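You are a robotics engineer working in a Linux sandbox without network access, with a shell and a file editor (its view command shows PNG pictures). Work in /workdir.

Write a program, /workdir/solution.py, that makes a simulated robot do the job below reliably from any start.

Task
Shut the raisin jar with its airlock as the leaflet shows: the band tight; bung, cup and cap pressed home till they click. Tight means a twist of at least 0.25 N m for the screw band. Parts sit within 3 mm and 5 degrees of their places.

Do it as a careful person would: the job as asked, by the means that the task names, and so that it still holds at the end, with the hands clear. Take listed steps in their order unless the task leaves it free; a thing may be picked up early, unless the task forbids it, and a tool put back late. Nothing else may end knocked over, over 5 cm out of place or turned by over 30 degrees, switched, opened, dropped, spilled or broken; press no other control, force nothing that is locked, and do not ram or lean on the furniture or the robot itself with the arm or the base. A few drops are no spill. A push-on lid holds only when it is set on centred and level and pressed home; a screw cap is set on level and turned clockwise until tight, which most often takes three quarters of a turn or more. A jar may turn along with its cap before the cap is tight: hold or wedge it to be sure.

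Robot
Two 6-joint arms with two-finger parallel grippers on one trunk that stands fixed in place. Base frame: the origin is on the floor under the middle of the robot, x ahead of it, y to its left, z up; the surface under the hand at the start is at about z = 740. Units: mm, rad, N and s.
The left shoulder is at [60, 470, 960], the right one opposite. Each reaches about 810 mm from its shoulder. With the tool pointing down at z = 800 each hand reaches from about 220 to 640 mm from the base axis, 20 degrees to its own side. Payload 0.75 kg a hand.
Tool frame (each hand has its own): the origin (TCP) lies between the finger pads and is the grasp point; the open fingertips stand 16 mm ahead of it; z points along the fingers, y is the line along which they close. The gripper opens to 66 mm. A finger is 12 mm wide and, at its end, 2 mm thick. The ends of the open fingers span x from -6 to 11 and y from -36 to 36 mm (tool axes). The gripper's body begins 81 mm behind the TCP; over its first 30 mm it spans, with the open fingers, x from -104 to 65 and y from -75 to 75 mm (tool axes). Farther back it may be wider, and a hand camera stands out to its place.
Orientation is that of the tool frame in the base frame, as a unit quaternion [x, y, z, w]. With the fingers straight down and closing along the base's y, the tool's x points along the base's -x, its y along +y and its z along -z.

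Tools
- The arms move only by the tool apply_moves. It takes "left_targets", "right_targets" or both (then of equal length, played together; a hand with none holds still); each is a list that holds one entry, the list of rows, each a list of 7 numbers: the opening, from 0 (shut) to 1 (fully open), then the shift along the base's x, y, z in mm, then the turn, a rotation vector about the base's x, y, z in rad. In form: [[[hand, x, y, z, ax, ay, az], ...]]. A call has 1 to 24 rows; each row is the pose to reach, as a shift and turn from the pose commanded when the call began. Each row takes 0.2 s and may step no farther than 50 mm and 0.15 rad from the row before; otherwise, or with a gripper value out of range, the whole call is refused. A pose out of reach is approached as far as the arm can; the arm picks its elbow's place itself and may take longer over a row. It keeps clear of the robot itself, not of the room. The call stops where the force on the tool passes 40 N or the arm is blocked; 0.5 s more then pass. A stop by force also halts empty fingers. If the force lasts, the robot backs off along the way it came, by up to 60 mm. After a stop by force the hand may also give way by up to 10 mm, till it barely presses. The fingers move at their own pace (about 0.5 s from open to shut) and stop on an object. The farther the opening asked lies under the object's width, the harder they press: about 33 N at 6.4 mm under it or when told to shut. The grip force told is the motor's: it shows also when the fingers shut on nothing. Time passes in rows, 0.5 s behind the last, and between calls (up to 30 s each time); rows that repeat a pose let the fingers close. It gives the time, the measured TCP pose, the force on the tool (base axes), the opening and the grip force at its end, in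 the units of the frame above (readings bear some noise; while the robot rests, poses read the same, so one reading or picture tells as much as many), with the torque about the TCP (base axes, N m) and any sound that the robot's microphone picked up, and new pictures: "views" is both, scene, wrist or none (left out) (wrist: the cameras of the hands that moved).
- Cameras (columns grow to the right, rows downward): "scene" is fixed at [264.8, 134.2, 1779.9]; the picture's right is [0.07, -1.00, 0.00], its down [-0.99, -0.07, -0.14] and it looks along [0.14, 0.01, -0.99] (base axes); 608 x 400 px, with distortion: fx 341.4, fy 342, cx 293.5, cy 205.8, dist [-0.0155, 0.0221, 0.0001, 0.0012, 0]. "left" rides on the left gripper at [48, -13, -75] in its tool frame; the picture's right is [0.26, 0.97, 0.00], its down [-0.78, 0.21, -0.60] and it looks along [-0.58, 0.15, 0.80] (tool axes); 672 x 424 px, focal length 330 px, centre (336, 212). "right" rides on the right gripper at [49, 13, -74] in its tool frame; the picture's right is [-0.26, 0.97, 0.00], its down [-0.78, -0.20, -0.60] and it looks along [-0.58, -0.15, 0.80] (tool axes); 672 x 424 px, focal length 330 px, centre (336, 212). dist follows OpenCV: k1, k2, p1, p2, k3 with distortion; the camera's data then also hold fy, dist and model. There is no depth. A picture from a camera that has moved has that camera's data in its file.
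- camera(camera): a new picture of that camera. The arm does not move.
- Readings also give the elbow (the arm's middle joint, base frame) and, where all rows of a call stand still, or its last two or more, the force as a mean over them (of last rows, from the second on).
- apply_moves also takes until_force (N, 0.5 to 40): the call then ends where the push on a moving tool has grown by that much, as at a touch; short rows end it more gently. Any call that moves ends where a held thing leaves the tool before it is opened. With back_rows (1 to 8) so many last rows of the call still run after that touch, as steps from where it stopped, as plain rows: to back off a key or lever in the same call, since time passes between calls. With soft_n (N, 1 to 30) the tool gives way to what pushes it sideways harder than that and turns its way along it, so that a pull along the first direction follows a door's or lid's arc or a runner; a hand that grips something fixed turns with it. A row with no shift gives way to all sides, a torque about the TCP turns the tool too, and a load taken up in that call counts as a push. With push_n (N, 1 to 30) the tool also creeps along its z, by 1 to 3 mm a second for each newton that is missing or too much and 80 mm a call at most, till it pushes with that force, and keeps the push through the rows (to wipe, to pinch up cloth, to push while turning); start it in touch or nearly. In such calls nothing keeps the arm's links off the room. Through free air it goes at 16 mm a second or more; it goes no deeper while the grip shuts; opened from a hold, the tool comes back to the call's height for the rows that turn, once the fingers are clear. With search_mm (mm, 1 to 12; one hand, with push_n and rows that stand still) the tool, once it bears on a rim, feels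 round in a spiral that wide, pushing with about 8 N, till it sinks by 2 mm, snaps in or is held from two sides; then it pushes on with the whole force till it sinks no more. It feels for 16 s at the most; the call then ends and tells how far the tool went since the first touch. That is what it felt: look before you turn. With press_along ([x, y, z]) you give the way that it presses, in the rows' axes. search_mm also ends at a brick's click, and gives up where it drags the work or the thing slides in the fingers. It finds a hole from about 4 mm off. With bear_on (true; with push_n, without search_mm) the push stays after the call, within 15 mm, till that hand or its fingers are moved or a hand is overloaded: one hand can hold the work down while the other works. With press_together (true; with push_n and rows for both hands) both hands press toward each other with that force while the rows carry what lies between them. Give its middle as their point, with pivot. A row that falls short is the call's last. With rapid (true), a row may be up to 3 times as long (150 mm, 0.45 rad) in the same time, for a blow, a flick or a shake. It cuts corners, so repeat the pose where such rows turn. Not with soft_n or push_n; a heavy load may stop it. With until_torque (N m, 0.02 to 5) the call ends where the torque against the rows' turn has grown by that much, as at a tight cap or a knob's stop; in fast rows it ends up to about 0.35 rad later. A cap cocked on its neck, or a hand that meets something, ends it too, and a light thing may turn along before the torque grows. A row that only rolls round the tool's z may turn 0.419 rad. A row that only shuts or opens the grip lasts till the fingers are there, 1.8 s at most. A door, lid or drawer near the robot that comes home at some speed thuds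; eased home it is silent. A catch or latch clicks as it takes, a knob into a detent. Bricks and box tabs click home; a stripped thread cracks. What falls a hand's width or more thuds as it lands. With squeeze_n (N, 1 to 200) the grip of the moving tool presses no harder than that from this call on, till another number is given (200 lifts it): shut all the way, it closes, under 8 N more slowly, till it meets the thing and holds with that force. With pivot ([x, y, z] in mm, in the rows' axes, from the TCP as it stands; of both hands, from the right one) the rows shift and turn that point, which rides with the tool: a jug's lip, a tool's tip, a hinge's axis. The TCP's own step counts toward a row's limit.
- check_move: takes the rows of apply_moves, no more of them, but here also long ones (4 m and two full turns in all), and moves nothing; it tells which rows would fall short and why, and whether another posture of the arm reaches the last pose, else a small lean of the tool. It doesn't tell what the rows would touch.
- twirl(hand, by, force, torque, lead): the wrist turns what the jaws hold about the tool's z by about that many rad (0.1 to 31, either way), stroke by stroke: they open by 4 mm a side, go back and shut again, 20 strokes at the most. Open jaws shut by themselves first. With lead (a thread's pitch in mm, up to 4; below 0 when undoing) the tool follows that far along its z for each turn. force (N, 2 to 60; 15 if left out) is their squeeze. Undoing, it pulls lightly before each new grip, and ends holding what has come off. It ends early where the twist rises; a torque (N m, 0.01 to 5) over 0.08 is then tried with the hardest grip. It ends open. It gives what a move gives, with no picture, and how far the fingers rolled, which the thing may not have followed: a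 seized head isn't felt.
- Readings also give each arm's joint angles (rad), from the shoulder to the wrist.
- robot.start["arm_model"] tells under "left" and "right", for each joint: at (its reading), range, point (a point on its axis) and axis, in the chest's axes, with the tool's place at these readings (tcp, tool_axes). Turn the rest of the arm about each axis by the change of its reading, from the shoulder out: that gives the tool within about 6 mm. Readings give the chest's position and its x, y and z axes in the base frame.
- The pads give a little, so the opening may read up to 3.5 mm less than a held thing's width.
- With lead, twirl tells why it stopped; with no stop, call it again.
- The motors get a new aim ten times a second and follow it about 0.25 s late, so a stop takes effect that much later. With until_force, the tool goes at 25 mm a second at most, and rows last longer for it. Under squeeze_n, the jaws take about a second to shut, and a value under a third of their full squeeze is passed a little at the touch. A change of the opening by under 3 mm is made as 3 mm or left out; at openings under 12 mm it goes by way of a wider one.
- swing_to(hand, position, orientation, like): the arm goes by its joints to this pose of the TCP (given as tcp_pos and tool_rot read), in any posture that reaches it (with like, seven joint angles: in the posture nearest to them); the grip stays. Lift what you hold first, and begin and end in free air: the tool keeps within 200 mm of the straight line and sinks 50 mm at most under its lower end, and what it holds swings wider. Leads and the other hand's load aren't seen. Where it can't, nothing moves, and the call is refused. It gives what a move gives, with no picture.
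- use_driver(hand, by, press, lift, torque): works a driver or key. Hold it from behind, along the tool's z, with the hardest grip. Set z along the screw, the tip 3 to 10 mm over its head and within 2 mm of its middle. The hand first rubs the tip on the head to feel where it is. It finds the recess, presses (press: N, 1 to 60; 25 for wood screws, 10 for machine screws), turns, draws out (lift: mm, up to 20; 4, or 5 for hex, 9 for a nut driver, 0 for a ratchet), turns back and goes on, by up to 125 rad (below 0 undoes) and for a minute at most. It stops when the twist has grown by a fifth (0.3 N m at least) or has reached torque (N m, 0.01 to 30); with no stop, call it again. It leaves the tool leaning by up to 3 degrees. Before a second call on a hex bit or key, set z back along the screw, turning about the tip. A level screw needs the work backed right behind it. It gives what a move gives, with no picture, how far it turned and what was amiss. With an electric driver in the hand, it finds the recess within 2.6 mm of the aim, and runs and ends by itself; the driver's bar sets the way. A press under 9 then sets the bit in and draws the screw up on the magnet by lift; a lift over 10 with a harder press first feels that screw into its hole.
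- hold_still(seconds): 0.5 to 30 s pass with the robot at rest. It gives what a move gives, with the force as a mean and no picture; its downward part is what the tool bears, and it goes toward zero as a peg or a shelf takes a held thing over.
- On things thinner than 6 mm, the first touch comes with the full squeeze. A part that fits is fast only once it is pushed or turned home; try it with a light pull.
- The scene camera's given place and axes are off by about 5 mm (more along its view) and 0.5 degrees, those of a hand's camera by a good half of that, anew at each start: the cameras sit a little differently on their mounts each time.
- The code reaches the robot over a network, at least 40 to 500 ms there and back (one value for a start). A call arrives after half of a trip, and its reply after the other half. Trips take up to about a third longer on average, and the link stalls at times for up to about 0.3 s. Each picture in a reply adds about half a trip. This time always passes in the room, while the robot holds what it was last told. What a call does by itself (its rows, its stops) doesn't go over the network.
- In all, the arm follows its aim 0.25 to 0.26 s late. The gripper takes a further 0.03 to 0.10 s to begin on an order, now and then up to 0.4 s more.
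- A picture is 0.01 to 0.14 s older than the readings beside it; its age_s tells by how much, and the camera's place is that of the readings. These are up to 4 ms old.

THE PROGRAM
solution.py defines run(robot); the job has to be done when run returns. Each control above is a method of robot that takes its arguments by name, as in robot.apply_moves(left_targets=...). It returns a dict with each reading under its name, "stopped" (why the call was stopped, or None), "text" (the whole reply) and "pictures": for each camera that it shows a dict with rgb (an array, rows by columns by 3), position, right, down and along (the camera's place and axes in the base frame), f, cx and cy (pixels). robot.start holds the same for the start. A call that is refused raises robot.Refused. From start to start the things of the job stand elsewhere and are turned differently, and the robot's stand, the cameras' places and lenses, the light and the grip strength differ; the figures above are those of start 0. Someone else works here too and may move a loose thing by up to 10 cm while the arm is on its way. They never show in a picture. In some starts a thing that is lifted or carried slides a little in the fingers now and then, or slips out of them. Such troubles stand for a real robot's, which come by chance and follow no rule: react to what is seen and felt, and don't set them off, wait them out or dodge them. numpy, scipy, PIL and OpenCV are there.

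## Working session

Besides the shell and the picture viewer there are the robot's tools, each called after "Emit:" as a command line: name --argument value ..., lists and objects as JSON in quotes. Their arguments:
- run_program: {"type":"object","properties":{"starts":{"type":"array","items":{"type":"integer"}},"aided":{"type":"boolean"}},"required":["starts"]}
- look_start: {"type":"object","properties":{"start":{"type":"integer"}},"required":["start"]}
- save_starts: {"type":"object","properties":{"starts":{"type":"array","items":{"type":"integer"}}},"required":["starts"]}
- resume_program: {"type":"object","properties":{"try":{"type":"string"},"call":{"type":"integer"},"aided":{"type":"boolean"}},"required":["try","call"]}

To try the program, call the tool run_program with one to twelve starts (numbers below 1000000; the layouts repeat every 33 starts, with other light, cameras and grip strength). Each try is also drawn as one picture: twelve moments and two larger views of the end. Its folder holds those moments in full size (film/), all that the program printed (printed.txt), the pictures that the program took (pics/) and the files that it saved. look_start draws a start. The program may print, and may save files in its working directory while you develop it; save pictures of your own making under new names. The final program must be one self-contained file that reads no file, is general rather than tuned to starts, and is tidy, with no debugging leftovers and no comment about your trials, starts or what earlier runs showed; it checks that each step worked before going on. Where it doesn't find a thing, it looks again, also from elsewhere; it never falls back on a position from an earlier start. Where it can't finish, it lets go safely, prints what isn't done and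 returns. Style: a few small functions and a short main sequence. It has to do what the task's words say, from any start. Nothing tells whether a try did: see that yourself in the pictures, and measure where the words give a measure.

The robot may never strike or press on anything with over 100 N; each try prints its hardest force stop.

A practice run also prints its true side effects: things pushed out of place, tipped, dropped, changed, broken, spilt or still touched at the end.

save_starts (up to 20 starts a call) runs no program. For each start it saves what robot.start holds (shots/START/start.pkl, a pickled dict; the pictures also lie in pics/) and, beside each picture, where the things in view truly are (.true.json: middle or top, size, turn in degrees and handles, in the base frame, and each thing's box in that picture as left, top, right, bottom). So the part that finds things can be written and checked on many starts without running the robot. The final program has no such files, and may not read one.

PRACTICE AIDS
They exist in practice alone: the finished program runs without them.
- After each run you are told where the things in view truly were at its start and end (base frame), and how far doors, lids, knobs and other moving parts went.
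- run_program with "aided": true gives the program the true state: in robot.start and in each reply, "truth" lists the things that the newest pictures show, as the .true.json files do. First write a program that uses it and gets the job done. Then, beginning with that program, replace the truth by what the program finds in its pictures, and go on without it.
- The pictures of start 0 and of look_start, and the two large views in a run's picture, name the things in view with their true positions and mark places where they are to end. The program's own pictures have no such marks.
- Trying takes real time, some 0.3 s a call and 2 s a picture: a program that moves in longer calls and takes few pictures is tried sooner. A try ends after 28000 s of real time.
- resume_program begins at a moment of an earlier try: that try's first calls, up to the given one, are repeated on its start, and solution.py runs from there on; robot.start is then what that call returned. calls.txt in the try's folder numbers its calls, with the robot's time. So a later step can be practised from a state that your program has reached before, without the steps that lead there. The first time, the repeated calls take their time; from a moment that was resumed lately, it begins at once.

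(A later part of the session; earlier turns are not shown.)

```bash
cd /workdir && wc src/*.py && cat build.sh
```

```text
  163   877  6723 src/a_motion.py
   24   286  1806 src/b_parts.py
   52   294  2526 src/c_view.py
   41   320  2190 src/d_find.py
  122  1092  7029 src/e_fit.py
   60   358  2766 src/f_hand.py
   70   557  3279 src/g_plan.py
  120   752  6066 src/h_bench.py
  253  1618 11887 src/i_grasp.py
  328  1786 13974 src/j_steps.py
 1233  7940 58246 total
#!/bin/bash
# build.sh final | dev | resume RUN CALL
cd /workdir; cat src/[a-z]_*.py > tmp/clean.py; cp tmp/clean.py solution.py
[ "$1" = final ] && exit
[ -f src/zz.py ] && cat src/zz.py >> solution.py
R=None; [ "$1" = resume ] && R="('$2', $3)"
cat >> solution.py <<F


import sys; sys.path.insert(0, '/workdir')
import harness
_run = run
def run(robot): harness.drive(globals(), _run, robot, $R)
F
```

```bash
cd /workdir && cat src/a_motion.py src/b_parts.py src/c_view.py
```

```text
from collections import namedtuple
from copy import copy
from functools import cached_property
from heapq import heappop, heappush

import cv2
import numpy as np
from scipy.linalg import block_diag
from scipy.spatial import cKDTree
from scipy.spatial.transform import Rotation as Rot

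UP = np.array([0., 0, 1])
TABLE = 740.
SHOULDER = {'left': np.array([60., 470, 960]), 'right': np.array([60., -470, 960])}
UPPER, FORE, HAND = np.hypot(60, 300), 300., 200.
JAWS = 66.


class Setback(Exception):
    """A step didn't work, and has to be begun again."""


def unit(v):
    v = np.asarray(v, float)
    return v / np.maximum(np.linalg.norm(v, axis=-1, keepdims=True), 1e-9)


def turn(vector):
    return Rot.from_rotvec(vector).as_matrix()


def rotvec(R):
    return Rot.from_matrix(R).as_rotvec()


def rz(a):
    c, s = np.cos(a), np.sin(a)
    return np.array([[c, -s, 0], [s, c, 0], [0, 0, 1]])


def ry(a):
    c, s = np.cos(a), np.sin(a)
    return np.array([[c, 0, s], [0, 1, 0], [-s, 0, c]])


def between(a, b):
    """The shortest rotation that takes direction a to direction b."""
    return turn(unit(np.cross(a, b)) * np.arccos(np.clip(a @ b, -1, 1)))


def tool_rot(heading, tilt=0.):
    """Fingers down, leaning out along the heading by tilt, with the camera behind them."""
    return rz(heading) @ ry(np.pi - tilt)


def bearing(side, p):
    return np.arctan2(p[1] - SHOULDER[side][1], p[0] - SHOULDER[side][0])


def fk(side, q):
    fore = rz(q[0]) @ ry(q[1] + q[2])
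    R = fore @ rz(q[3]) @ ry(q[4]) @ rz(q[5])
    return SHOULDER[side] + UPPER * (rz(q[0]) @ ry(q[1]))[:, 2] + FORE * fore[:, 2] + HAND * R[:, 2], R


def ik(side, p, R):
    w = p - HAND * R[:, 2] - SHOULDER[side]
    bend = np.arccos(np.clip((w @ w - UPPER ** 2 - FORE ** 2) / (2 * UPPER * FORE), -1, 1))
    waist = np.arctan2(w[1], w[0])
    lift = np.arctan2(np.hypot(w[0], w[1]), w[2]) - np.arctan2(FORE * np.sin(bend), UPPER + FORE * np.cos(bend))
    M = (rz(waist) @ ry(lift + bend)).T @ R
    s = 1 if M[0, 2] >= 0 else -1
    return np.array([waist, lift, bend, np.arctan2(s * M[1, 2], s * M[0, 2]),
                     s * np.arccos(np.clip(M[2, 2], -1, 1)), np.arctan2(s * M[2, 1], -s * M[2, 0])])


class Arm:
    """One arm. `pos` and `rot` are read from it, `aim` is the pose it was last told to take."""
    RUN_UP = np.array([.018, .038, .025, .022, -.022, .022])
    USUAL_LAG = np.array([-.005, .008, .006, -.003, .003, -.003])
    STIFFNESS = np.array([150e3, 216e3, 200e3, 60e3, 89e3, 20e3])

    def __init__(self, robot, side):
        self.robot, self.side, self.opening, self.lag, self.clicked = robot, side, 1., self.USUAL_LAG, False
        self.mirror = -1 if side == 'left' else 1
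        self.note(robot.start)
        self.aim, self.adrift, self.settled = (self.pos, self.rot), True, self.pos

    def note(self, reply):
        self.reply = reply
        self.pos = np.array(reply[self.side + '_tcp_pos'])
        self.rot = Rot.from_quat(reply[self.side + '_tool_rot']).as_matrix()
        self.width = reply[self.side + '_gripper_width']
        self.force = np.array(reply[self.side + '_force'])
        self.clicked |= any(sound in str(reply.get('heard')) for sound in ('snap', 'click'))
        return reply

    def play(self, poses, **how):
        p0, R0 = self.aim
        rows = [[self.opening, *map(float, p - p0), *map(float, rotvec(R @ R0.T))] for p, R in poses]
        reply = self.note(self.robot.apply_moves(**{self.side + '_targets': [rows]}, **how))
        self.aim = (self.pos, self.rot) if reply['stopped'] else poses[-1]
        self.adrift = self.adrift or bool(reply['stopped'])
        return reply

    def follow(self, poses, step=40., **how):
        path = [self.aim]
        for p, R in poses:
            p0, R0 = path[-1]
            swing = rotvec(R @ R0.T)
            n = int(max(np.linalg.norm(p - p0) / step, np.linalg.norm(swing) / .14)) + 1
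            path += [(p0 + (p - p0) * i / n, turn(swing * i / n) @ R0) for i in range(1, n + 1)]
        for i in range(1, len(path), 24):
            reply = self.play(path[i:i + 24], **how)
            if reply['stopped'] and 'until_force' in how and 'left the tool' not in reply['stopped']:
                break
            if reply['stopped']:
                raise Setback(reply['stopped'].split(';')[0])
        return reply

    def shift(self, by, **how):
        return self.follow([(self.aim[0] + by, self.aim[1])], **how)

    def advance(self, by, force):
        """Move so far, or till the hand is stopped twice at one place: a single stop may be the joints' friction. Gives the way left."""
        goal, before = self.pos + by, -np.inf
        while self.shift(goal - self.pos, step=3.5, until_force=force)['stopped']:
            left = (goal - self.pos) @ unit(by)
            if left < 1.5 or abs(left - before) < 1.5:
                return left
            before = left
        return 0.

    def jaws(self, width, **how):
        self.opening = float(np.clip(width / JAWS, 0, 1))
        return self.play([self.aim], **how)

    def swing(self, p, R):
        q = ik(self.side, p, R) * [self.mirror, 1, 1, self.mirror, 1, self.mirror] + np.array([0, -1, 1, 0, 0, 0]) * np.arctan2(60, 300)
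        reply = self.note(self.robot.swing_to(hand=self.side, position=p.tolist(), orientation=Rot.from_matrix(R).as_quat().tolist(), like=np.insert(q, 2, 0).tolist()))
        self.aim, self.adrift = (self.pos, self.rot) if reply['stopped'] else (p, R), bool(reply['stopped'])
        if reply['stopped']:
            raise Setback(reply['stopped'].split(';')[0])

    def settle(self, p, R, within=.8, tries=3):
        """Come down to a pose with every joint running the same way each time, so that its friction cancels."""
        for _ in range(tries):
            q = ik(self.side, p, R) - self.lag
            if self.adrift:
                self.swing(*fk(self.side, q - self.RUN_UP))
            reply = self.follow([fk(self.side, q - share * self.RUN_UP) for share in (1, 1, .6, .3, .1, 0)])
            lag = np.clip(ik(self.side, self.pos, self.rot) - q, self.USUAL_LAG - .03, self.USUAL_LAG + .03)
            self.lag = self.lag + (lag - self.lag) * (.5 if np.linalg.norm(p - self.settled) < 25 else .9)
            self.settled = p
            if np.linalg.norm((p - self.pos) * [1, 1, .3]) < within:
                break
        return reply

    def pressing(self, p, R, force):
        """The aim with which the soft joints push with this force when the tool is held at p, R."""
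        q = ik(self.side, p, R)
        levers = np.array([(fk(self.side, q + 1e-4 * e)[0] - fk(self.side, q)[0]) * 1e4 for e in np.eye(6)])
        return fk(self.side, q + levers @ force / self.STIFFNESS)


Pose = namedtuple('Pose', 'pos axis quality', defaults=(UP, 0.))
Shape = namedtuple('Shape', 'tubes rings domes', defaults=([], []))
Part = namedtuple('Part', 'radius height colour patches tubes seat', defaults=([], 0.))
PARTS = {
    'jar': Part(40, 100, (-.64, .02, .09), [(28, 80), (30, 40)]),
    'weight': Part(21, 23, (-.12, -.32, .12), [(8, 11), (16, 10)], [(0, 20.8, .5, 10.4), (0, 7.8, 11, 22.5)], 92),
    'seal': Part(27, 9, (-.29, .41, -.3), [(23, 8)], [(19.4, 22.1, .7, 6), (19.1, 26.7, 6, 9.3)], 112),
    'disc': Part(27, 14, (.18, -.08, .16), [(17, 9), (23, 8)], [(8.6, 18.5, .6, 6), (8, 26.9, 6.1, 9.1), (9.1, 13, 9.2, 21.1)], 115),
    'band': Part(31, 21, (-.41, .06, -.36), [(25.5, 20), (27, 12)], [(28, 30.4, -.3, 18), (19.8, 30.1, 17.8, 21)], 106.5),
    'bung': Part(13, 19, (-.87, -.07, .17), [(8, 15), (5, 8)], [(4.3, 7.7, 1.2, 10.5), (5.5, 12.9, 10.7, 19.3)], 126.5),
    'cup': Part(44, 28, (.04, -.125, .2), [(9, 16)], [(0, 4.1, 1.2, 15), (0, 7.4, 15, 22), (0, 15.9, 28.2, 50.1), (13.4, 15.9, 51, 76)], 131),
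    'bell': Part(10, 30, (-.28, -.66, .55), [(5, 24), (5, 10)], [(0, 9.6, .4, 29.5)], 173),
    'cap': Part(19.5, 12, (-.5, .78, .13), [(6, 11), (14, 9)], [(0, 19.2, .3, 11.8)], 198.5),
    'block': Part(24, 20, (-.5, .16, -.05), [(10, 20), (19, 12)], [(4.1, 23.9, .4, 20)])}
GLASS = [[(40.3, 40), (40.4, 84), (38, 90.5), (34.2, 98.3)], [(37.4, 40), (37.6, 83), (31, 96.5)]]


def jar_shape(mounted):
    """The jar with the parts that are on it."""
    tubes = [(ri, ro, lo + PARTS[n].seat, hi + PARTS[n].seat) for n in mounted if n not in ('weight', 'bell') for ri, ro, lo, hi in PARTS[n].tubes]
    mouth, raisins = [(23.2, 118, 1.9)], [(12.9, 92, np.pi), (15.8, 91.5, np.pi)]
    return Shape(tubes, [] if tubes else mouth if mounted else mouth + raisins, GLASS)


class View:
    """One picture and the camera that took it."""

    def __init__(self, picture, shift=0.):
        self.rgb, self.f, self.mid = picture['rgb'], picture['f'], np.array([picture['cx'], picture['cy']]) - .5
        if 'dist' in picture:
            lens = [np.array([[self.f, 0, self.mid[0]], [0, fy, self.mid[1]], [0, 0, 1]]) for fy in (picture['fy'], self.f)]
            self.rgb = cv2.undistort(self.rgb, lens[0], np.array(picture['dist']), None, lens[1])
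        self.axes = Rot.from_matrix([picture['right'], picture['down'], picture['along']]).as_matrix()
        self.eye = np.array(picture['position']) + shift
        self.log = cv2.GaussianBlur(np.log(self.rgb.astype(np.float32) + 20), (0, 0), .8)
        self.open = np.zeros(self.rgb.shape[:2], np.uint8)
        self.open[4:-4, 4:-4] = 1
        self.solids = []

    @cached_property
    def edge_maps(self):
        """How clear an edge lies at each open pixel, for twelve directions across it."""
        gx, gy = cv2.Sobel(self.log, -1, 1, 0, scale=1 / 8), cv2.Sobel(self.log, -1, 0, 1, scale=1 / 8)
        c, s = (cv2.GaussianBlur(g.sum(2), (0, 0), .8) for g in (gx * gx - gy * gy, 2 * gx * gy))
        e = np.sqrt(np.maximum([c * np.float32(np.cos(a)) + s * np.float32(np.sin(a)) for a in np.arange(12) * np.pi / 6], 0))
        return e / (e + .03) * self.open

    def project(self, P):
        q = (P - self.eye) @ self.axes.T
        return q[..., :2] / np.maximum(q[..., 2:], 1) * self.f + self.mid

    def ray(self, pixel):
        return unit(np.r_[(pixel - self.mid) / self.f, 1] @ self.axes)

    def at(self, image, pixels):
        u = np.clip(np.rint(pixels), 0, np.array(image.shape[1::-1]) - 1).astype(int)
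        return image[u[..., 1], u[..., 0]]

    def cover(self, P):
        hull = cv2.convexHull(np.int32(self.project(P)))
        cv2.fillConvexPoly(self.open, hull, 0)
        cv2.polylines(self.open, [hull], True, 0, 7)

    def tints(self):
        """Each pixel's brightness, redness and blueness against the table's."""
        pixels = self.project(table_grid((330, 620), (-200, 330), 6))
        seen = self.at(self.open, pixels) > 0
        d = self.log - np.median(self.at(self.log, pixels)[seen] if seen.sum() > 50 else self.log[self.open > 0], 0)
        return np.dstack([d.mean(2), d[..., 0] - d[..., 1], d[..., 2] - d[..., 1]])


def table_grid(xs, ys, step):
    x, y = np.meshgrid(np.arange(*xs, step), np.arange(*ys, step))
    return np.stack([x, y, np.full(x.shape, TABLE)], -1).reshape(-1, 3)
```

```bash
cd /workdir && cat src/d_find.py src/e_fit.py src/f_hand.py src/g_plan.py
```

```text
def circle(r, z=0., n=16):
    a = np.linspace(0, 2 * np.pi, n, endpoint=False)
    return np.c_[r * np.cos(a), r * np.sin(a), np.full(n, z)]


def likeness(tints, colour):
    spread = np.r_[.25, .04 + .17 * np.abs(colour[1:]) + .05 * np.hypot(*colour[1:])]
    return np.exp(-.5 * (((tints - colour) / spread) ** 2).sum(2))


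def bare(tints):
    """How much each pixel looks like the bare table, lit or in shade."""
    return likeness(np.dstack([tints[..., 0] / 2, tints[..., 1:]]), np.zeros(3))


def spot(view, part, places, weights, filled=None):
    """Which of these places on the table looks most like the part: (score, its middle's place, its stem's heading)."""
    tints, cup = view.tints(), part is PARTS['cup']
    like, table = likeness(tints, np.array(part.colour)) * view.open, np.where(view.open, bare(tints), .5)
    seen = lambda image, offsets: view.at(image, view.project(places[:, None] + offsets)).mean(1)
    inside, best = np.vstack([circle(r, z) for r, z in part.patches]), (0., places[0], 0.)
    weights = weights * seen(view.open, [UP * part.height / 2])
    likely = np.argsort(-seen(like, inside) * weights)[:3000]
    places, weights = places[likely], weights[likely]
    if filled is not None:
        weights = weights * (1 - seen(table, filled))
    for heading in np.radians(np.arange(0, 360, 12)) if cup else [0.]:
        rings = [circle(part.radius + gap) for gap in (3.5, 8)]
        if cup:
            inside, rings = CUP_INSIDE @ rz(heading).T, [(CUP_AROUND * grow) @ rz(heading).T for grow in (1, 1.2)]
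        behind = UP * part.height * (unit((places - view.eye) * [1, 1, 0]) @ unit(rings[0]).T > .1)[..., None]
        score = weights * seen(like, inside) * (1 - seen(like, rings[0] + behind)) ** 2 * (.1 + seen(table, rings[1] + behind))
        if score.max() > best[0]:
            best = score.max(), places[score.argmax()], heading
    return best


CUP_INSIDE = np.array([(x, y, 16) for x in (-19, -8, 8, 19) for y in (-11, 0, 11)] + [(x, 0, 16) for x in (29, 35, 41, 47)])
CUP_AROUND = np.array([(x, s * y, 0) for x, y in ((-28, 5), (-28, 13), (-19, 20), (-4, 20), (9, 20), (22, 20), (35, 13), (46, 10), (57, 3)) for s in (-1, 1)])


def hidden(P, eye, tubes, pose, grow=-.15):
    """Which points the tubes hide from the eye."""
    z0, dz = (eye - pose.pos) @ pose.axis, (P - eye) @ pose.axis + 1e-9
    a, d = eye - pose.pos - z0 * pose.axis, P - eye - dz[:, None] * pose.axis
    nearest, out = -(d @ a) / ((d * d).sum(1) + 1e-9), np.zeros(len(P), bool)
    radius = lambda t: np.linalg.norm(a + d * t[:, None], axis=1)
    for inner, outer, low, high in tubes:
        t0, t1 = np.sort([(low - grow - z0) / dz, (high + grow - z0) / dz], 0)
        t0, t1 = np.maximum(t0, 0), np.minimum(t1, 1)
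        out |= (t0 < t1) & (radius(np.clip(nearest, t0, t1)) < outer + grow) & (np.maximum(radius(t0), radius(t1)) > inner - grow)
    return out


def outline(view, shape, pose, gap=1.6):
    """The points of a round thing's edges that the camera sees, and the edges' directions there."""
    height = (view.eye - pose.pos) @ pose.axis
    near = view.eye - pose.pos - height * pose.axis
    distance, near = np.linalg.norm(near), unit(near)
    across, P, T = np.cross(pose.axis, near), [], []

    def add(r, z, a, upright=False):
        r, z, a = (v[:, None] for v in np.broadcast_arrays(r, z, a))
        P.append(pose.pos + z * pose.axis + r * (np.cos(a) * near + np.sin(a) * across))
        T.append(pose.axis + 0 * a if upright else np.cos(a) * across - np.sin(a) * near)

    for r, z, span in shape.rings + [(r, z, np.pi) for ri, ro, lo, hi in shape.tubes for r, z in ((ro, hi), (ro, lo), (ri, hi))]:
        add(r, z, np.linspace(-span, span, int(2 * span * r / gap), endpoint=False))
    for r, lo, hi in [tube[1:] for tube in shape.tubes] + [(*dome[0], dome[1][1]) for dome in shape.domes]:
        for side in (1, -1) if distance > 1.2 * r else ():
            add(r, np.arange(lo + gap, hi - gap / 2, 1.5 * gap), side * np.arccos(r / distance), True)
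    for dome in map(np.array, shape.domes):
        a = np.linspace(-np.pi, np.pi, int(240 / gap))
        i = ((dome[:, :1] - distance * np.cos(a)) / (height - dome[:, 1:])).argmax(0)
        add(*dome[i[i > 0]].T, a[i > 0])
    P, T = np.vstack(P), np.vstack(T)
    keep = ~hidden(P, view.eye, shape.tubes, pose) & (view.at(view.open, view.project(P)) > 0)
    for tubes, other in view.solids:
        keep &= ~hidden(P, view.eye, tubes, other, 1.)
    return P[keep], T[keep]


def normals(view, P, T):
    u = view.project(P)
    return u, unit(view.project(P + .05 * T) - u) @ [[0, 1], [-1, 0]]


def lattice(steps, spread):
    """The points of a lattice with these steps (rows) that lie within twice the spread (rows), and how far out each lies."""
    n = (2 * np.linalg.norm(spread @ np.linalg.inv(steps), axis=0)).astype(int)
    points = np.stack(np.meshgrid(*(np.arange(-k, k + 1) for k in n)), -1).reshape(-1, 3) @ steps
    out = ((points @ np.linalg.inv(spread)) ** 2).sum(1) / 4
    return points[out <= 1], out[out <= 1]


def search(view, P, T, guess, shifts, tilts):
    """The few poses near the guess that lay its edge points best on the picture's edges."""
    n, middle = normals(view, P, T)[1], P.mean(0)
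    maps, (rows, columns) = view.edge_maps.ravel(), view.open.shape
    way = np.rint(np.arctan2(n[:, 1], n[:, 0]) * 12 / np.pi).astype(np.int32) % 12
    step = 2 * np.linalg.norm(middle - view.eye) / view.f
    shifts, far = lattice(np.diag([step, step, 4 * step]) @ between(UP, unit(view.eye - middle)).T, shifts)
    tilts, steep = lattice(np.diag([.035, .035, 9]) @ between(UP, guess.axis).T, tilts)
    moved, scores = np.float32(shifts @ view.axes.T).T[..., None], []
    for tilt, cost in zip(tilts, steep):
        x, y, z = np.float32((middle + (P - middle) @ turn(tilt).T - view.eye) @ view.axes.T).T[:, None] + moved
        u, v = (np.clip(w * view.f / z + float(mid + .5), 0, size - 1).astype(np.int32) for w, mid, size in zip((x, y), view.mid, (columns, rows)))
        scores.append(maps[(way * rows + v) * columns + u].mean(1) - .015 * (far + cost))
    scores, poses = np.array(scores), []
    while len(poses) < 6 and scores.max() > 0:
        i, j = np.unravel_index(scores.argmax(), scores.shape)
        poses.append(Pose(middle + shifts[j] + turn(tilts[i]) @ (guess.pos - middle), turn(tilts[i]) @ guess.axis))
        scores[np.ix_(np.linalg.norm(tilts - tilts[i], axis=1) < .055, np.linalg.norm(shifts - shifts[j], axis=1) < 3.5)] = 0
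    return poses


def nearest_edge(view, u, n, reach):
    """How far along each normal the nearest clear edge lies, and how clear it is."""
    along = np.arange(-2 * reach - 1, 2 * reach + 1.1, .5)
    at = np.float32(u[:, None] + n[:, None] * along[:, None])
    colours = cv2.remap(view.log, at[..., 0], at[..., 1], cv2.INTER_LINEAR, borderMode=cv2.BORDER_REPLICATE)
    e, along = np.linalg.norm(colours[:, 2:] - colours[:, :-2], axis=2), along[2:-2]
    a, b, c = e[:, :-2], e[:, 1:-1], e[:, 2:]
    i = (((b >= a) & (b >= c)) * b / (b + .05) * np.exp(-.5 * (along / reach) ** 2)).argmax(1)
    a, b, c = (v[np.arange(len(u)), i] for v in (a, b, c))
    return along[i] + .25 * np.clip((a - c) / (a - 2 * b + c - 1e-9), -1, 1), b * b / (b * b + .03 ** 2)


def refine(view, edges, pose, guess, lever, prior):
    """Draw the edges onto the picture's. The pose's quality is the share that fits, less what it strays from the guess."""
    for window in (3, 2.5, 2, 2, 1.5, 1.5, 1.2, 1.2):
        P, T = edges(pose)
        if len(P) < 15:
            return guess._replace(quality=0.)
        (u, n), middle = normals(view, P, T), pose.pos + lever * pose.axis
        d, clear = nearest_edge(view, u, n, window)
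        moves = [*np.eye(3), *(np.cross(e, P - middle) for e in np.eye(3))]
        J = np.array([((view.project(P + 1e-3 * m) - u) * n).sum(1) * 1e3 for m in moves]).T
        back, x = np.r_[guess.pos + lever * guess.axis - middle, np.cross(pose.axis, guess.axis)], np.zeros(6)
        for _ in range(4):
            w = clear * view.at(view.open, u) / (1 + ((d - J @ x) * 2.5 / window) ** 2) ** 2
            x = np.linalg.solve(J.T @ (J * w[:, None]) + prior, J.T @ (w * d) + prior @ back)
        axis = turn(x[3:]) @ pose.axis
        pose = Pose(middle + x[:3] - lever * axis, axis, (w.sum() - .15 * back @ prior @ back) / max(len(P), 55))
    return pose


def align(view, edges, guess, off, lean, frame=np.eye(3)):
    """Fit a thing's edges(pose) to the picture. The guess is good to `off` mm along and `lean` rad about the frame's axes."""
    P, T = edges(guess)
    if len(P) < 15:
        return guess._replace(quality=0.)
    shifts, tilts = (frame * off).T, (frame * lean).T
    prior = 7 * np.linalg.inv(block_diag(shifts.T @ shifts, tilts.T @ tilts))
    starts = search(view, P[::len(P) // 130 + 1], T[::len(P) // 130 + 1], guess, shifts, tilts)
    lever = (P.mean(0) - guess.pos) @ guess.axis
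    return max((refine(view, edges, pose, guess, lever, prior) for pose in starts + [guess]), key=lambda pose: pose.quality)


def fit(view, shape, guess, off, lean, frame=np.eye(3)):
    return align(view, lambda pose: outline(view, shape, pose), guess, off, lean, frame)


FINGER = np.array([[7.5, 0, 16], [-2.2, 0, 16], [7.5, 2.6, 16], [-28.9, 7.3, -60], [23.3, 34.2, -60], [23.3, 7.3, -60], [-28.9, 34.2, -60]])


class Hand(Arm):
    """An arm with its camera. `up` is where the true vertical lies in its readings."""

    def __init__(self, robot, side):
        super().__init__(robot, side)
        view = View(robot.start['pictures'][side])
        self.mount = self.rot.T @ (view.eye - self.pos), view.axes @ self.rot
        self.askew, self.plumb, self.floor, self.held = np.zeros(3), UP, TABLE, None
        self.rest = np.array([300., -560 * self.mirror, 1040]), tool_rot(-.3 * self.mirror, .3)

    def up_at(self, p):
        return rz(bearing(self.side, p)) @ self.plumb

    @property
    def up(self):
        return self.up_at(self.pos)

    def learn(self, pose, trust=.8):
        """Take note of the vertical and the table's height from a thing that stands on it."""
        self.plumb = unit(trust * rz(-bearing(self.side, self.pos)) @ pose.axis + (1 - trust) * self.plumb)
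        self.floor += trust * (pose.pos[2] - self.floor)

    def expect(self, place, height=0.):
        """How a thing that stands at this place on the table will show in the readings."""
        up = self.up_at(place)
        return Pose(np.r_[place[:2], self.floor] + height * (UP - up), up)

    def fingers(self):
        return [((FINGER + [0, self.width / 2, 0]) * [1, s, 1]) @ self.rot.T + self.pos for s in (1, -1)]

    def look(self, fingers=False):
        view = View(self.robot.camera(camera=self.side)['pictures'][self.side])
        self.rot = view.axes.T @ self.mount[1]
        self.pos = view.eye - self.rot @ self.mount[0]
        view.eye = view.eye + self.rot @ self.askew
        for finger in [] if fingers else self.fingers():
            view.cover(finger)
        return view

    def calibrate(self):
        """See from the fingers' edges how far the camera sits off its given place."""
        view = self.look(fingers=True)
        lines = [(f[a], f[b], t) for f in self.fingers() for a, b, ts in (
            (0, 1, np.linspace(.2, .8, 10)), (1, 3, np.linspace(.03, .675, 30)), (2, 4, np.linspace(.025, .3, 20))) for t in ts]
        P, T = np.array([a + (b - a) * t for a, b, t in lines]), unit([b - a for a, b, t in lines])
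        found = align(view, lambda pose: (P + pose.pos - self.pos, T), Pose(self.pos), 6, 1e-5)
        if found.quality > .4:
            self.askew = self.askew + self.rot.T @ (self.pos - found.pos)
        return found.quality > .4

    def local(self, pose):
        return pose._replace(pos=self.rot.T @ (pose.pos - self.pos), axis=self.rot.T @ pose.axis)

    def world(self, pose):
        return pose._replace(pos=self.pos + self.rot @ pose.pos, axis=self.rot @ pose.axis)


def box(x0, x1, y0, y1, z0, z1):
    axes = [np.linspace(a, b, int((b - a) / 16) + 2) for a, b in ((x0, x1), (y0, y1), (z0, z1))]
    P = np.stack(np.meshgrid(*axes), -1).reshape(-1, 3)
    return P[((P == P.min(0)) | (P == P.max(0))).any(1)]


BODY = np.vstack([box(-35, 35, -75, 75, -125, -76), box(-104, -35, -35, 35, -125, -80),
                  box(35, 70, -36, 36, -125, -68), box(-40, 40, -40, 40, -240, -125)])
FINGER_HULL = np.array([(x, y, z) for z, back, front, out in (
    (16, -2, 8, 2.6), (8, -5, 9, 6), (0, -8, 11, 9.3), (-10, -11, 13, 13.5), (-21, -15, 16, 18),
    (-41, -23, 34, 30), (-58, -25, 34, 36), (-76, -25, 34, 42)) for x in (back, (back + front) / 2, front) for y in (0, out)])


def reachable(side, p, R):
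    q = ik(side, p, R)
    return q[2] > .36 and q[1] < 1.4 and abs(q[3]) < 1.45 and .2 < abs(q[4]) < 1.75 and abs(q[5]) < 2.9


def clearance(side, p, R, width, posts):
    """The least gap between the arm and the upright posts (x, y, radius, top), the table, or a leaflet leaning behind."""
    q = ik(side, p, R)
    elbow, wrist = SHOULDER[side] + UPPER * (rz(q[0]) @ ry(q[1]))[:, 2], p - HAND * R[:, 2]
    finger, body = FINGER_HULL + [0, width / 2, 0], BODY @ R.T + p
    P = np.vstack([finger @ R.T + p, (finger * [1, -1, 1]) @ R.T + p, body, np.linspace(wrist, elbow, 12)])
    aside = np.hypot(P[:, :1] - posts[:, 0], P[:, 1:2] - posts[:, 1]) - posts[:, 2]
    gaps = np.maximum(aside, P[:, 2:] - posts[:, 3]).min(1)
    gaps[-12:] -= 45
    behind = max(580, p[0] + 25) + .72 * (body[:, 2] - TABLE) - body[:, 0]
    return min(gaps.min(), body[:, 2].min() - TABLE, behind.min() + 10)


def pose_cost(side, p, R, width, posts, above=30):
    """How awkward this tool pose is; infinite where it or the way down to it is out of reach or blocked."""
    if not (reachable(side, p, R) and reachable(side, p + UP * above, R)):
        return np.inf
    gap, q = clearance(side, p, R, width, posts), ik(side, p, R)
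    return max(0, 16 - gap) ** 2 * .05 + .3 * abs(q[5]) + .5 * abs(q[3]) + 3 * max(0, .6 - q[2]) if gap > 3 else np.inf


def raised(side, p, R, z):
    """The pose over p at height z or more, leaning outward as far as the arm's reach asks."""
    p = np.r_[p[:2], max(z, p[2])]
    across = rz(bearing(side, p))[:, 1]
    for lean in np.arange(0, 1.3, .05):
        leaning = turn(-lean * across) @ R
        if ik(side, p, leaning)[2] > .4:
            break
    return p, leaning


def sweep(side, a, b):
    """Poses from a to b with the joints turning evenly."""
    qa, qb = ik(side, *a), ik(side, *b)
    n = int(np.max(abs(qb - qa) / [.06, .06, .1, .13, .13, .13])) + 1
    return [fk(side, q) for q in np.linspace(qa, qb, n + 1)]


def travel(hand, p, R, posts):
    """Go to a pose by the lowest way that passes well over everything. Only a swing gets the wrist bent the other way."""
    for z in np.arange(TABLE + 70, 1100, 25):
        path = sweep(hand.side, raised(hand.side, *hand.aim, z), raised(hand.side, p, R, z))
        if all(clearance(hand.side, *pose, JAWS, posts) > 55 for pose in path):
            break
    if ik(hand.side, *path[0])[4] * ik(hand.side, *path[-1])[4] < 0:
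        hand.follow(path[:1])
        hand.swing(*path[-1])
        path = []
    hand.follow(path + [(p + UP * 15, R)])
```

```bash
cd /workdir && cat src/h_bench.py src/i_grasp.py
```

```text
def lying(name, place, heading, up=UP):
    """The pose of a part that rests at this place on the table."""
    stem = unit(np.cross(rz(heading)[:, 1], up))
    return Pose(place + 52 * stem + 16 * up, -stem) if name == 'cup' else Pose(place, up)


def centre(name, pose):
    return np.r_[(pose.pos + 52 * pose.axis * (name == 'cup'))[:2], TABLE]


def top_of(mounted):
    """The height of the jar with these parts on it."""
    return max([118] + [PARTS[n].seat + PARTS[n].tubes[-1][3] for n in mounted])


def distance(side, places):
    return np.linalg.norm((places - SHOULDER[side])[..., :2], axis=-1)


def from_line(places, a, b):
    """How far places lie from the stretch between a and b."""
    t = np.clip(((places - a) * (b - a)).sum(-1) / (((b - a) ** 2).sum(-1) + 1e-9), 0, 1)
    return np.linalg.norm(places - a - t[..., None] * (b - a), axis=-1)


class Bench:
    """What is known of the table: where things lie, what is on the jar, and where the top is bare."""
    PLACES = table_grid((170, 780), (-420, 440), 3)
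    CELLS = table_grid((130, 820), (-470, 490), 8)

    def __init__(self, robot):
        self.robot, self.hands = robot, [Hand(robot, side) for side in SHOULDER]
        self.things, self.mounted, self.site, self.free, self.nudged = {}, [], None, None, False
        self.misses, self.tried, self.doubts = {name: [] for name in PARTS}, [], 0

    @property
    def screwer(self):
        return min(self.hands, key=lambda hand: distance(hand.side, self.things['jar'].pos))

    @property
    def clicked(self):
        return any(hand.clicked for hand in self.hands)

    def park(self):
        for hand in self.hands:
            if np.linalg.norm(hand.pos - hand.rest[0]) > 40:
                travel(hand, *hand.rest, self.posts())
                hand.swing(*hand.rest)

    def survey(self):
        """Find everything that is still on the table. What else is seen there is clutter."""
        view = View(self.robot.camera(camera='scene')['pictures']['scene'])
        taken = view.at(bare(view.tints()) * view.open, view.project(self.CELLS)) < .2
        for name in self.loose():
            self.notice(view, name)
            pose, top = self.things[name], top_of(self.mounted) if name == 'jar' else PARTS[name].height
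            shade = view.eye + (centre(name, pose) + UP * top - view.eye) * (view.eye[2] - TABLE) / (view.eye[2] - TABLE - top)
            taken &= from_line(self.CELLS, centre(name, pose), shade) > PARTS[name].radius + 14
            if name == 'jar':
                view.cover(pose.pos + np.vstack([circle(26, 40), circle(28, 130), circle(14, top)]))
        self.clutter = self.CELLS[taken]
        if self.free is None:
            self.free = cKDTree(self.clutter).query(self.PLACES)[0] > 8

    def loose(self):
        return [name for name in PARTS if name not in self.mounted]

    def doubt(self, name):
        """A part that is twice not seen on the jar has to be looked for on the table again."""
        self.doubts += 1
        if self.doubts % 2 == 0:
            self.mounted.remove(name)

    def supposing(self, mounted, **places):
        other = copy(self)
        other.things, other.mounted = {**self.things, **{name: Pose(place) for name, place in places.items()}}, mounted
        return other

    def notice(self, view, name, least=0.):
        """Look for a thing in a picture: rather near where it was than among the clutter, and not where a close look has missed it twice."""
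        known, looks, weights = self.things.get(name), [PARTS[name]], np.ones(len(self.PLACES))
        if self.free is not None:
            weights = np.where(self.free, 1, .4) * np.where(np.linalg.norm(self.PLACES - centre(name, known), axis=1) < 130, 1, .6)
            for other in set(self.loose()) - {name}:
                weights[np.linalg.norm(self.PLACES - centre(other, self.things[other]), axis=1) < 18] *= .5
        if len(self.misses[name]) > 1:
            weights *= cKDTree(self.misses[name]).query(self.PLACES, 2)[0][:, 1] > 18
        if name == 'jar':
            lids = [PARTS[lid] for lid in ('weight', 'seal', 'disc', 'band') if lid in self.mounted]
            looks += [looks[0]._replace(colour=lid.colour, patches=[(r, z + lid.seat) for r, z in lid.patches]) for lid in lids]
        finds = [spot(view, look, self.PLACES, weights, circle(33, 70) if name == 'jar' else None) for look in looks[-2:]]
        score, place, heading = max(finds, key=lambda find: find[0])
        if score > least or not known:
            pose = lying(name, place, heading)
            if known and name == 'cup' and np.linalg.norm(place - centre(name, known)) < 25 and known.quality > 1:
                pose = lying(name, place, np.arctan2(-known.axis[1], -known.axis[0]))
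                score = 2
            self.things[name] = pose._replace(quality=score)

    def posts(self, but=None):
        """What stands in the way, as upright posts (x, y, radius, top)."""
        rows, top = [], top_of(self.mounted)
        for name in set(self.loose()) & set(self.things) - {but}:
            pose = self.things[name]
            if name == 'jar':
                tiers = [(0, 41, 98), (0, 31, min(top, 133)), (0, 20, top)]
            else:
                tiers = [(10, 9, 24), (38, 17, 32), (64, 17, 32)] if name == 'cup' else [(0, PARTS[name].radius, PARTS[name].tubes[-1][3])]
            rows += [[*(pose.pos + z * pose.axis)[:2], r, TABLE + h] for z, r, h in tiers]
        if but:
            near = np.linalg.norm(self.clutter - centre(but, self.things[but]), axis=1) < min(PARTS[but].radius + 45, 70)
            rows += [[x, y, 3, TABLE + 18] for x, y, _ in self.clutter[near]]
        return np.array(rows + [[0, 0, 1, 0]])

    def room(self, places, ignore=()):
        """How far each place lies from the nearest thing on the table, but for those named."""
        gaps = [np.linalg.norm(places - centre(n, self.things[n]), axis=1) - PARTS[n].radius for n in self.loose() if n not in ignore]
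        return np.min(gaps + [cKDTree(self.clutter).query(places)[0]], 0)


Grip = namedtuple('Grip', 'height width opening release squeeze point', defaults=(0, 0, 0, 0, (2, 0, 14)))
GRIPS = {'jar': Grip(111, 53.3, 66, 66, 200), 'weight': Grip(16, 14.6, 40, 24, 20), 'seal': Grip(4.5, 7.6, 24, 15, 15, (2, -23, 14)),
         'disc': Grip(15, 24.9, 46, 40, 20), 'band': Grip(10, 60.2, 66, 66, 200, (0, 0, 14)), 'bung': Grip(16, 22.5, 46, 40, 10),
         'cup': Grip(48, 30, 54, 46, 15, (2, 0, 9)), 'bell': Grip(24, 18.5, 40, 26, 15), 'cap': Grip(6, 37, 60, 54, 15),
         'block': Grip(13, 47.5, 66, 60, 20)}
BY_MOUTH, BY_STEM = GRIPS['cup']._replace(height=66), Grip(13, 11, 30, 26, 15, (2.6, 0, 11))
Grasp = namedtuple('Grasp', 'hand grip rot held')
SPINS = np.radians(np.arange(0, 360, 15))


def shape_of(bench, name):
    return jar_shape(bench.mounted) if name == 'jar' else Shape(PARTS[name].tubes)


def grip_point(hand, grip):
    return grip.point * np.array([1, -hand.mirror, 1])


def grip_at(hand, grip, pose, R):
    """Where the TCP has to be to grip a part so. Beside a lying part the lower fingertip stays off the table."""
    p = pose.pos + grip.height * pose.axis - R @ grip_point(hand, grip)
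    if abs(pose.axis[2]) < .5:
        tips = np.array([(x, y * (grip.opening / 2 + 2.6), 16) for x in (-2.2, 7.5) for y in (-1, 1)]) @ R.T + p
        p = p + hand.up * max(0, -14 - ((tips - pose.pos) @ hand.up).min())
    return p


def squared(hand, grip, pose):
    """The pose, in the tool's frame, that a part takes when the fingers shut on it."""
    middle, axis = pose.pos + grip.height * pose.axis, unit(pose.axis * [1, 0, 1])
    middle[1] = grip_point(hand, grip)[1]
    return Pose(middle - grip.height * axis, axis)


def hover_at(hand, grip, pose, R):
    """Where the TCP has to be for the camera to have a good view of a part."""
    return pose.pos + (grip.height - 5) * pose.axis - R @ (grip_point(hand, grip) + [-8, 0, 52])


def tool_turns(name, pose):
    """The grips and turns of the tool that could take a part: (how awkward, grip, turn)."""
    tilts = np.radians([0, 8, 16, 24, 32, 39, 45, 50, 55, -8, -16, -24])
    if name != 'cup':
        return [(6 * abs(tilt) * (1 + (tilt < 0)), GRIPS[name], tool_rot(spin, tilt)) for tilt in tilts for spin in SPINS]
    heading, turns = np.arctan2(-pose.axis[1], -pose.axis[0]), []
    for R in (tool_rot(heading + flip + skew, tilt) for tilt in tilts for flip in (0, np.pi) for skew in (0, -.26, .26)):
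        lean, skew = R[:, 2] @ pose.axis, R[:, 1] @ pose.axis
        for roll in np.arange(-6, 7) * .15:
            awkward, rolled = 4 * abs(lean) + 4 * abs(roll) + 10 * abs(skew), turn(roll * pose.axis) @ R
            if abs(roll) < .5:
                turns += [(awkward + 30 * roll ** 2 + extra, grip, rolled) for extra, grip in ((0, GRIPS['cup']), (4, BY_MOUTH))]
            if lean > -.15:
                turns.append((awkward + 6, BY_STEM, rolled))
    return turns


def grasps(bench, name):
    """The ways to take a part off the table, the easiest first, and those that have failed later."""
    pose, posts, queue = bench.things[name], bench.posts(name), []
    for awkward, grip, R in tool_turns(name, pose):
        for hand in bench.hands:
            if distance(hand.side, pose.pos + grip.height * pose.axis - (HAND + 10) * R[:, 2]) < 630:
                heappush(queue, (awkward + .008 * distance(hand.side, bench.things['jar'].pos), len(queue), Grasp(hand, grip, R, None)))
    while queue:
        cost, i, (hand, grip, R, held) = heappop(queue)
        if held:
            yield Grasp(hand, grip, R, held)
            continue
        p = grip_at(hand, grip, pose, R)
        cost += pose_cost(hand.side, p, R, grip.opening, posts) + 2 * sum(g.hand is hand and np.trace(g.rot.T @ R) > 2.85 for g in bench.tried)
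        if cost < np.inf and (cost := cost + pose_cost(hand.side, hover_at(hand, grip, pose, R), R, grip.opening, posts, 15) / 2) < np.inf:
            heappush(queue, (cost, i, Grasp(hand, grip, R, squared(hand, grip, Pose(R.T @ (pose.pos - p), R.T @ pose.axis)))))


def kinds(grasps):
    """The first grasp of each kind: by one hand, with one grip and one lean."""
    seen = set()
    for grasp in grasps:
        kind = grasp.hand.side, grasp.grip, *grasp.held.axis.round(1)
        if kind not in seen:
            seen.add(kind)
            yield grasp


def best_spin(hand, held, R, target, width, posts, above=30):
    """The tool's best turn about the vertical for bringing the held part to the target, or None."""
    turns = [rz(spin) @ R for spin in SPINS]
    costs = [pose_cost(hand.side, target - R @ held.pos, R, width, posts, above) for R in turns]
    return turns[np.argmin(costs)] if min(costs) < np.inf else None


def sight(bench, hand, name):
    """The part's pose as the hand's camera sees it near its known place."""
    view, known, shape = hand.look(), bench.things[name], shape_of(bench, name)
    guesses, lean = [hand.expect(centre(name, known), PARTS[name].height)], .055 if PARTS[name].radius > 19 else .03
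    if name == 'cup':
        heading, lean = np.arctan2(known.axis[1], known.axis[0]), (.03, .03, .06)
        guesses = [lying(name, guesses[0].pos, heading + flip + off, hand.up) for flip in (0, np.pi) for off in (-.2, 0, .2)]
    pose = max((fit(view, shape, guess, (15, 15, 7), lean) for guess in guesses), key=lambda pose: pose.quality * len(outline(view, shape, pose)[0]))
    if pose.quality < .22:
        bench.misses[name].append(centre(name, known))
        raise Setback(f'the {name} is not where it seemed to be')
    if name != 'cup' and PARTS[name].radius > 19:
        hand.learn(pose)
    return pose


def check(hand, name, shape, pose, off):
    """See a thing again that was seen a moment ago."""
    pose = fit(hand.look(), shape, pose, off, .02)
    if pose.quality < .16:
        raise Setback(f'the {name} is no longer there')
    return pose


def reach_for(bench, hand, name, grip, pose, R, back):
    """Bring the open fingers round the part from so far back, and give its pose as last seen."""
    shape = shape_of(bench, name)
    for _ in range(3):
        hand.settle(grip_at(hand, grip, pose, R) + back, R, 1.2, 2)
        pose = check(hand, name, shape, pose, 4)
        error = grip_at(hand, grip, pose, hand.rot) - hand.pos
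        if np.linalg.norm(np.cross(error, unit(back))) < 1.8:
            break
    if hand.advance(error, 12) > 2.5:
        raise Setback(f'the fingers met something by the {name}')
    return check(hand, name, shape, pose, 1.5)


def holds(hand, grip):
    return abs(hand.width - grip.width) < 4


def shut_on(hand, name, grip):
    hand.jaws(0, squeeze_n=grip.squeeze)
    if not holds(hand, grip):
        hand.jaws(grip.opening)
        raise Setback(f'the fingers missed the {name}')


def pick(bench, name, grasp):
    """Take hold of a part that is on the table."""
    hand, grip, known = grasp.hand, grasp.grip, bench.things[name]
    hand.jaws(grip.opening)
    R = between(UP, hand.up_at(known.pos)) @ grasp.rot
    over = hover_at(hand, grip, known, R)
    travel(hand, over, R, bench.posts())
    hand.settle(over, R, 3, 1)
    pose = sight(bench, hand, name)
    if name == 'cup':
        if pose.axis @ known.axis < .9:
            bench.things[name] = lying(name, centre(name, known), np.arctan2(-pose.axis[1], -pose.axis[0]))._replace(quality=2)
            raise Setback('the cup lies another way')
        R = between(known.axis, pose.axis) @ grasp.rot
    back = -26 * R[:, 2] if name == 'cup' else hand.up * (24 if name == 'band' else 13)
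    bench.tried.append(grasp)
    pose = hand.local(reach_for(bench, hand, name, grip, pose, R, back))
    shut_on(hand, name, grip)
    hand.held, hand.grasp, bench.tried = (name, squared(hand, grip, pose)), grasp, []


def lower(hand, depth):
    """Go straight down by so much, or till the hand meets something."""
    hand.advance(-hand.up * depth, 5)


def let_go(hand):
    hand.jaws(hand.grasp.grip.release)
    hand.held = None
    hand.shift(hand.up * 60, step=12)


def carry(bench, hand, R, target):
    """Lift the held part and bring it to the target, turned so."""
    name, held = hand.held
    hand.shift(hand.up * 45, step=15)
    travel(hand, target - R @ held.pos, R, bench.posts(name))
    hand.settle(target - R @ held.pos, R, 3, 1)
    if not holds(hand, hand.grasp.grip):
        raise Setback(f'the {name} slipped out of the fingers')


def handy_places(bench, name, site):
    """Free places for a part, clear of the jar's way to its site and in easy reach from there, the handiest first."""
    places, side = table_grid((200, 640), (-400, 400), 20), min(SHOULDER, key=lambda side: distance(side, site))
    radius, way = PARTS[name].radius, np.linalg.norm(places - centre(name, bench.things[name]), axis=1)
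    room, lane = bench.room(places, [name]) - radius, from_line(places, bench.things['jar'].pos, site) - radius
    cost = way + 4 * np.maximum(distance(side, places) - 550, 0) + 10 * np.maximum(35 - room, 0) + 5 * np.maximum(115 - lane, 0)
    good = (room > 15) & (lane > 75) & (way > 50) & (distance(side, places) > 280)
    return places[good][np.argsort(cost[good])]


def landing(bench, name, grasp, places):
    """The first of the places where a part held so can be put down: (the tool's turn, the part's position) or None."""
    level, posts = between(grasp.rot[:, 1], unit(grasp.rot[:, 1] * [1, 1, 0])) @ grasp.rot, bench.posts(name)
    middle = grasp.held.pos + 52 * (name == 'cup') * grasp.held.axis
    for place in places[distance(grasp.hand.side, places) < 580 + 200 * np.hypot(*level[:2, 2])][:40]:
        place = place + 16 * (name == 'cup') * UP
        R = best_spin(grasp.hand, Pose(middle), level, place, grasp.grip.release, posts)
        if R is not None:
            return R, place + R @ (grasp.held.pos - middle)


def put_down(bench, hand, R, target):
    name, held = hand.held
    carry(bench, hand, R, target + UP * 25)
    lower(hand, 50)
    bench.things[name] = Pose(target, R @ held.axis, 2)
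    let_go(hand)


def slide(bench, name, grasp, place):
    """Move a thing to a place without turning it."""
    hand, way = grasp.hand, place - bench.things[name].pos
    pick(bench, name, grasp)
    hand.shift(hand.up * 30, step=6)
    hand.shift(between(UP, hand.up) @ way, step=10)
    lower(hand, 50)
    bench.things[name] = Pose(place)
    let_go(hand)


def hold_for(bench, name, place, holds):
    """The first of these grasps by which a thing can be slid to the place, or None."""
    return next((g for g in holds if pose_cost(g.hand.side, place - g.rot @ g.held.pos, g.rot, JAWS, bench.posts(name)) < np.inf), None)


def make_way(bench, name, site):
    """Move what keeps the hands from a part. The block may only go a little way, and only once."""
    for other in set(bench.loose()) - {name, 'jar', 'block'}:
        if any(grasps(bench.supposing(bench.mounted, **{other: np.zeros(3)}), name)) and any(grasps(bench, other)):
            return set_aside(bench, other, site)
    places, holds = bench.things['block'].pos + circle(38, n=8), list(kinds(grasps(bench, 'block')))
    for place in [] if bench.nudged else places[bench.room(places, ['block']) > 32]:
        if (grasp := hold_for(bench, 'block', place, holds)) and any(grasps(bench.supposing(bench.mounted, block=place), name)):
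            slide(bench, 'block', grasp, place)
            bench.nudged = True
            return
    raise Setback(f'the {name} cannot be reached')


def set_aside(bench, name, site):
    """Move a part to a handy place."""
    places = handy_places(bench, name, site)
    if not any(grasps(bench, name)):
        return make_way(bench, name, site)
    for grasp in kinds(grasps(bench, name)):
        if way := landing(bench, name, grasp, places):
            pick(bench, name, grasp)
            return put_down(bench, grasp.hand, *way)
    raise Setback(f'there is no place for the {name}')
```

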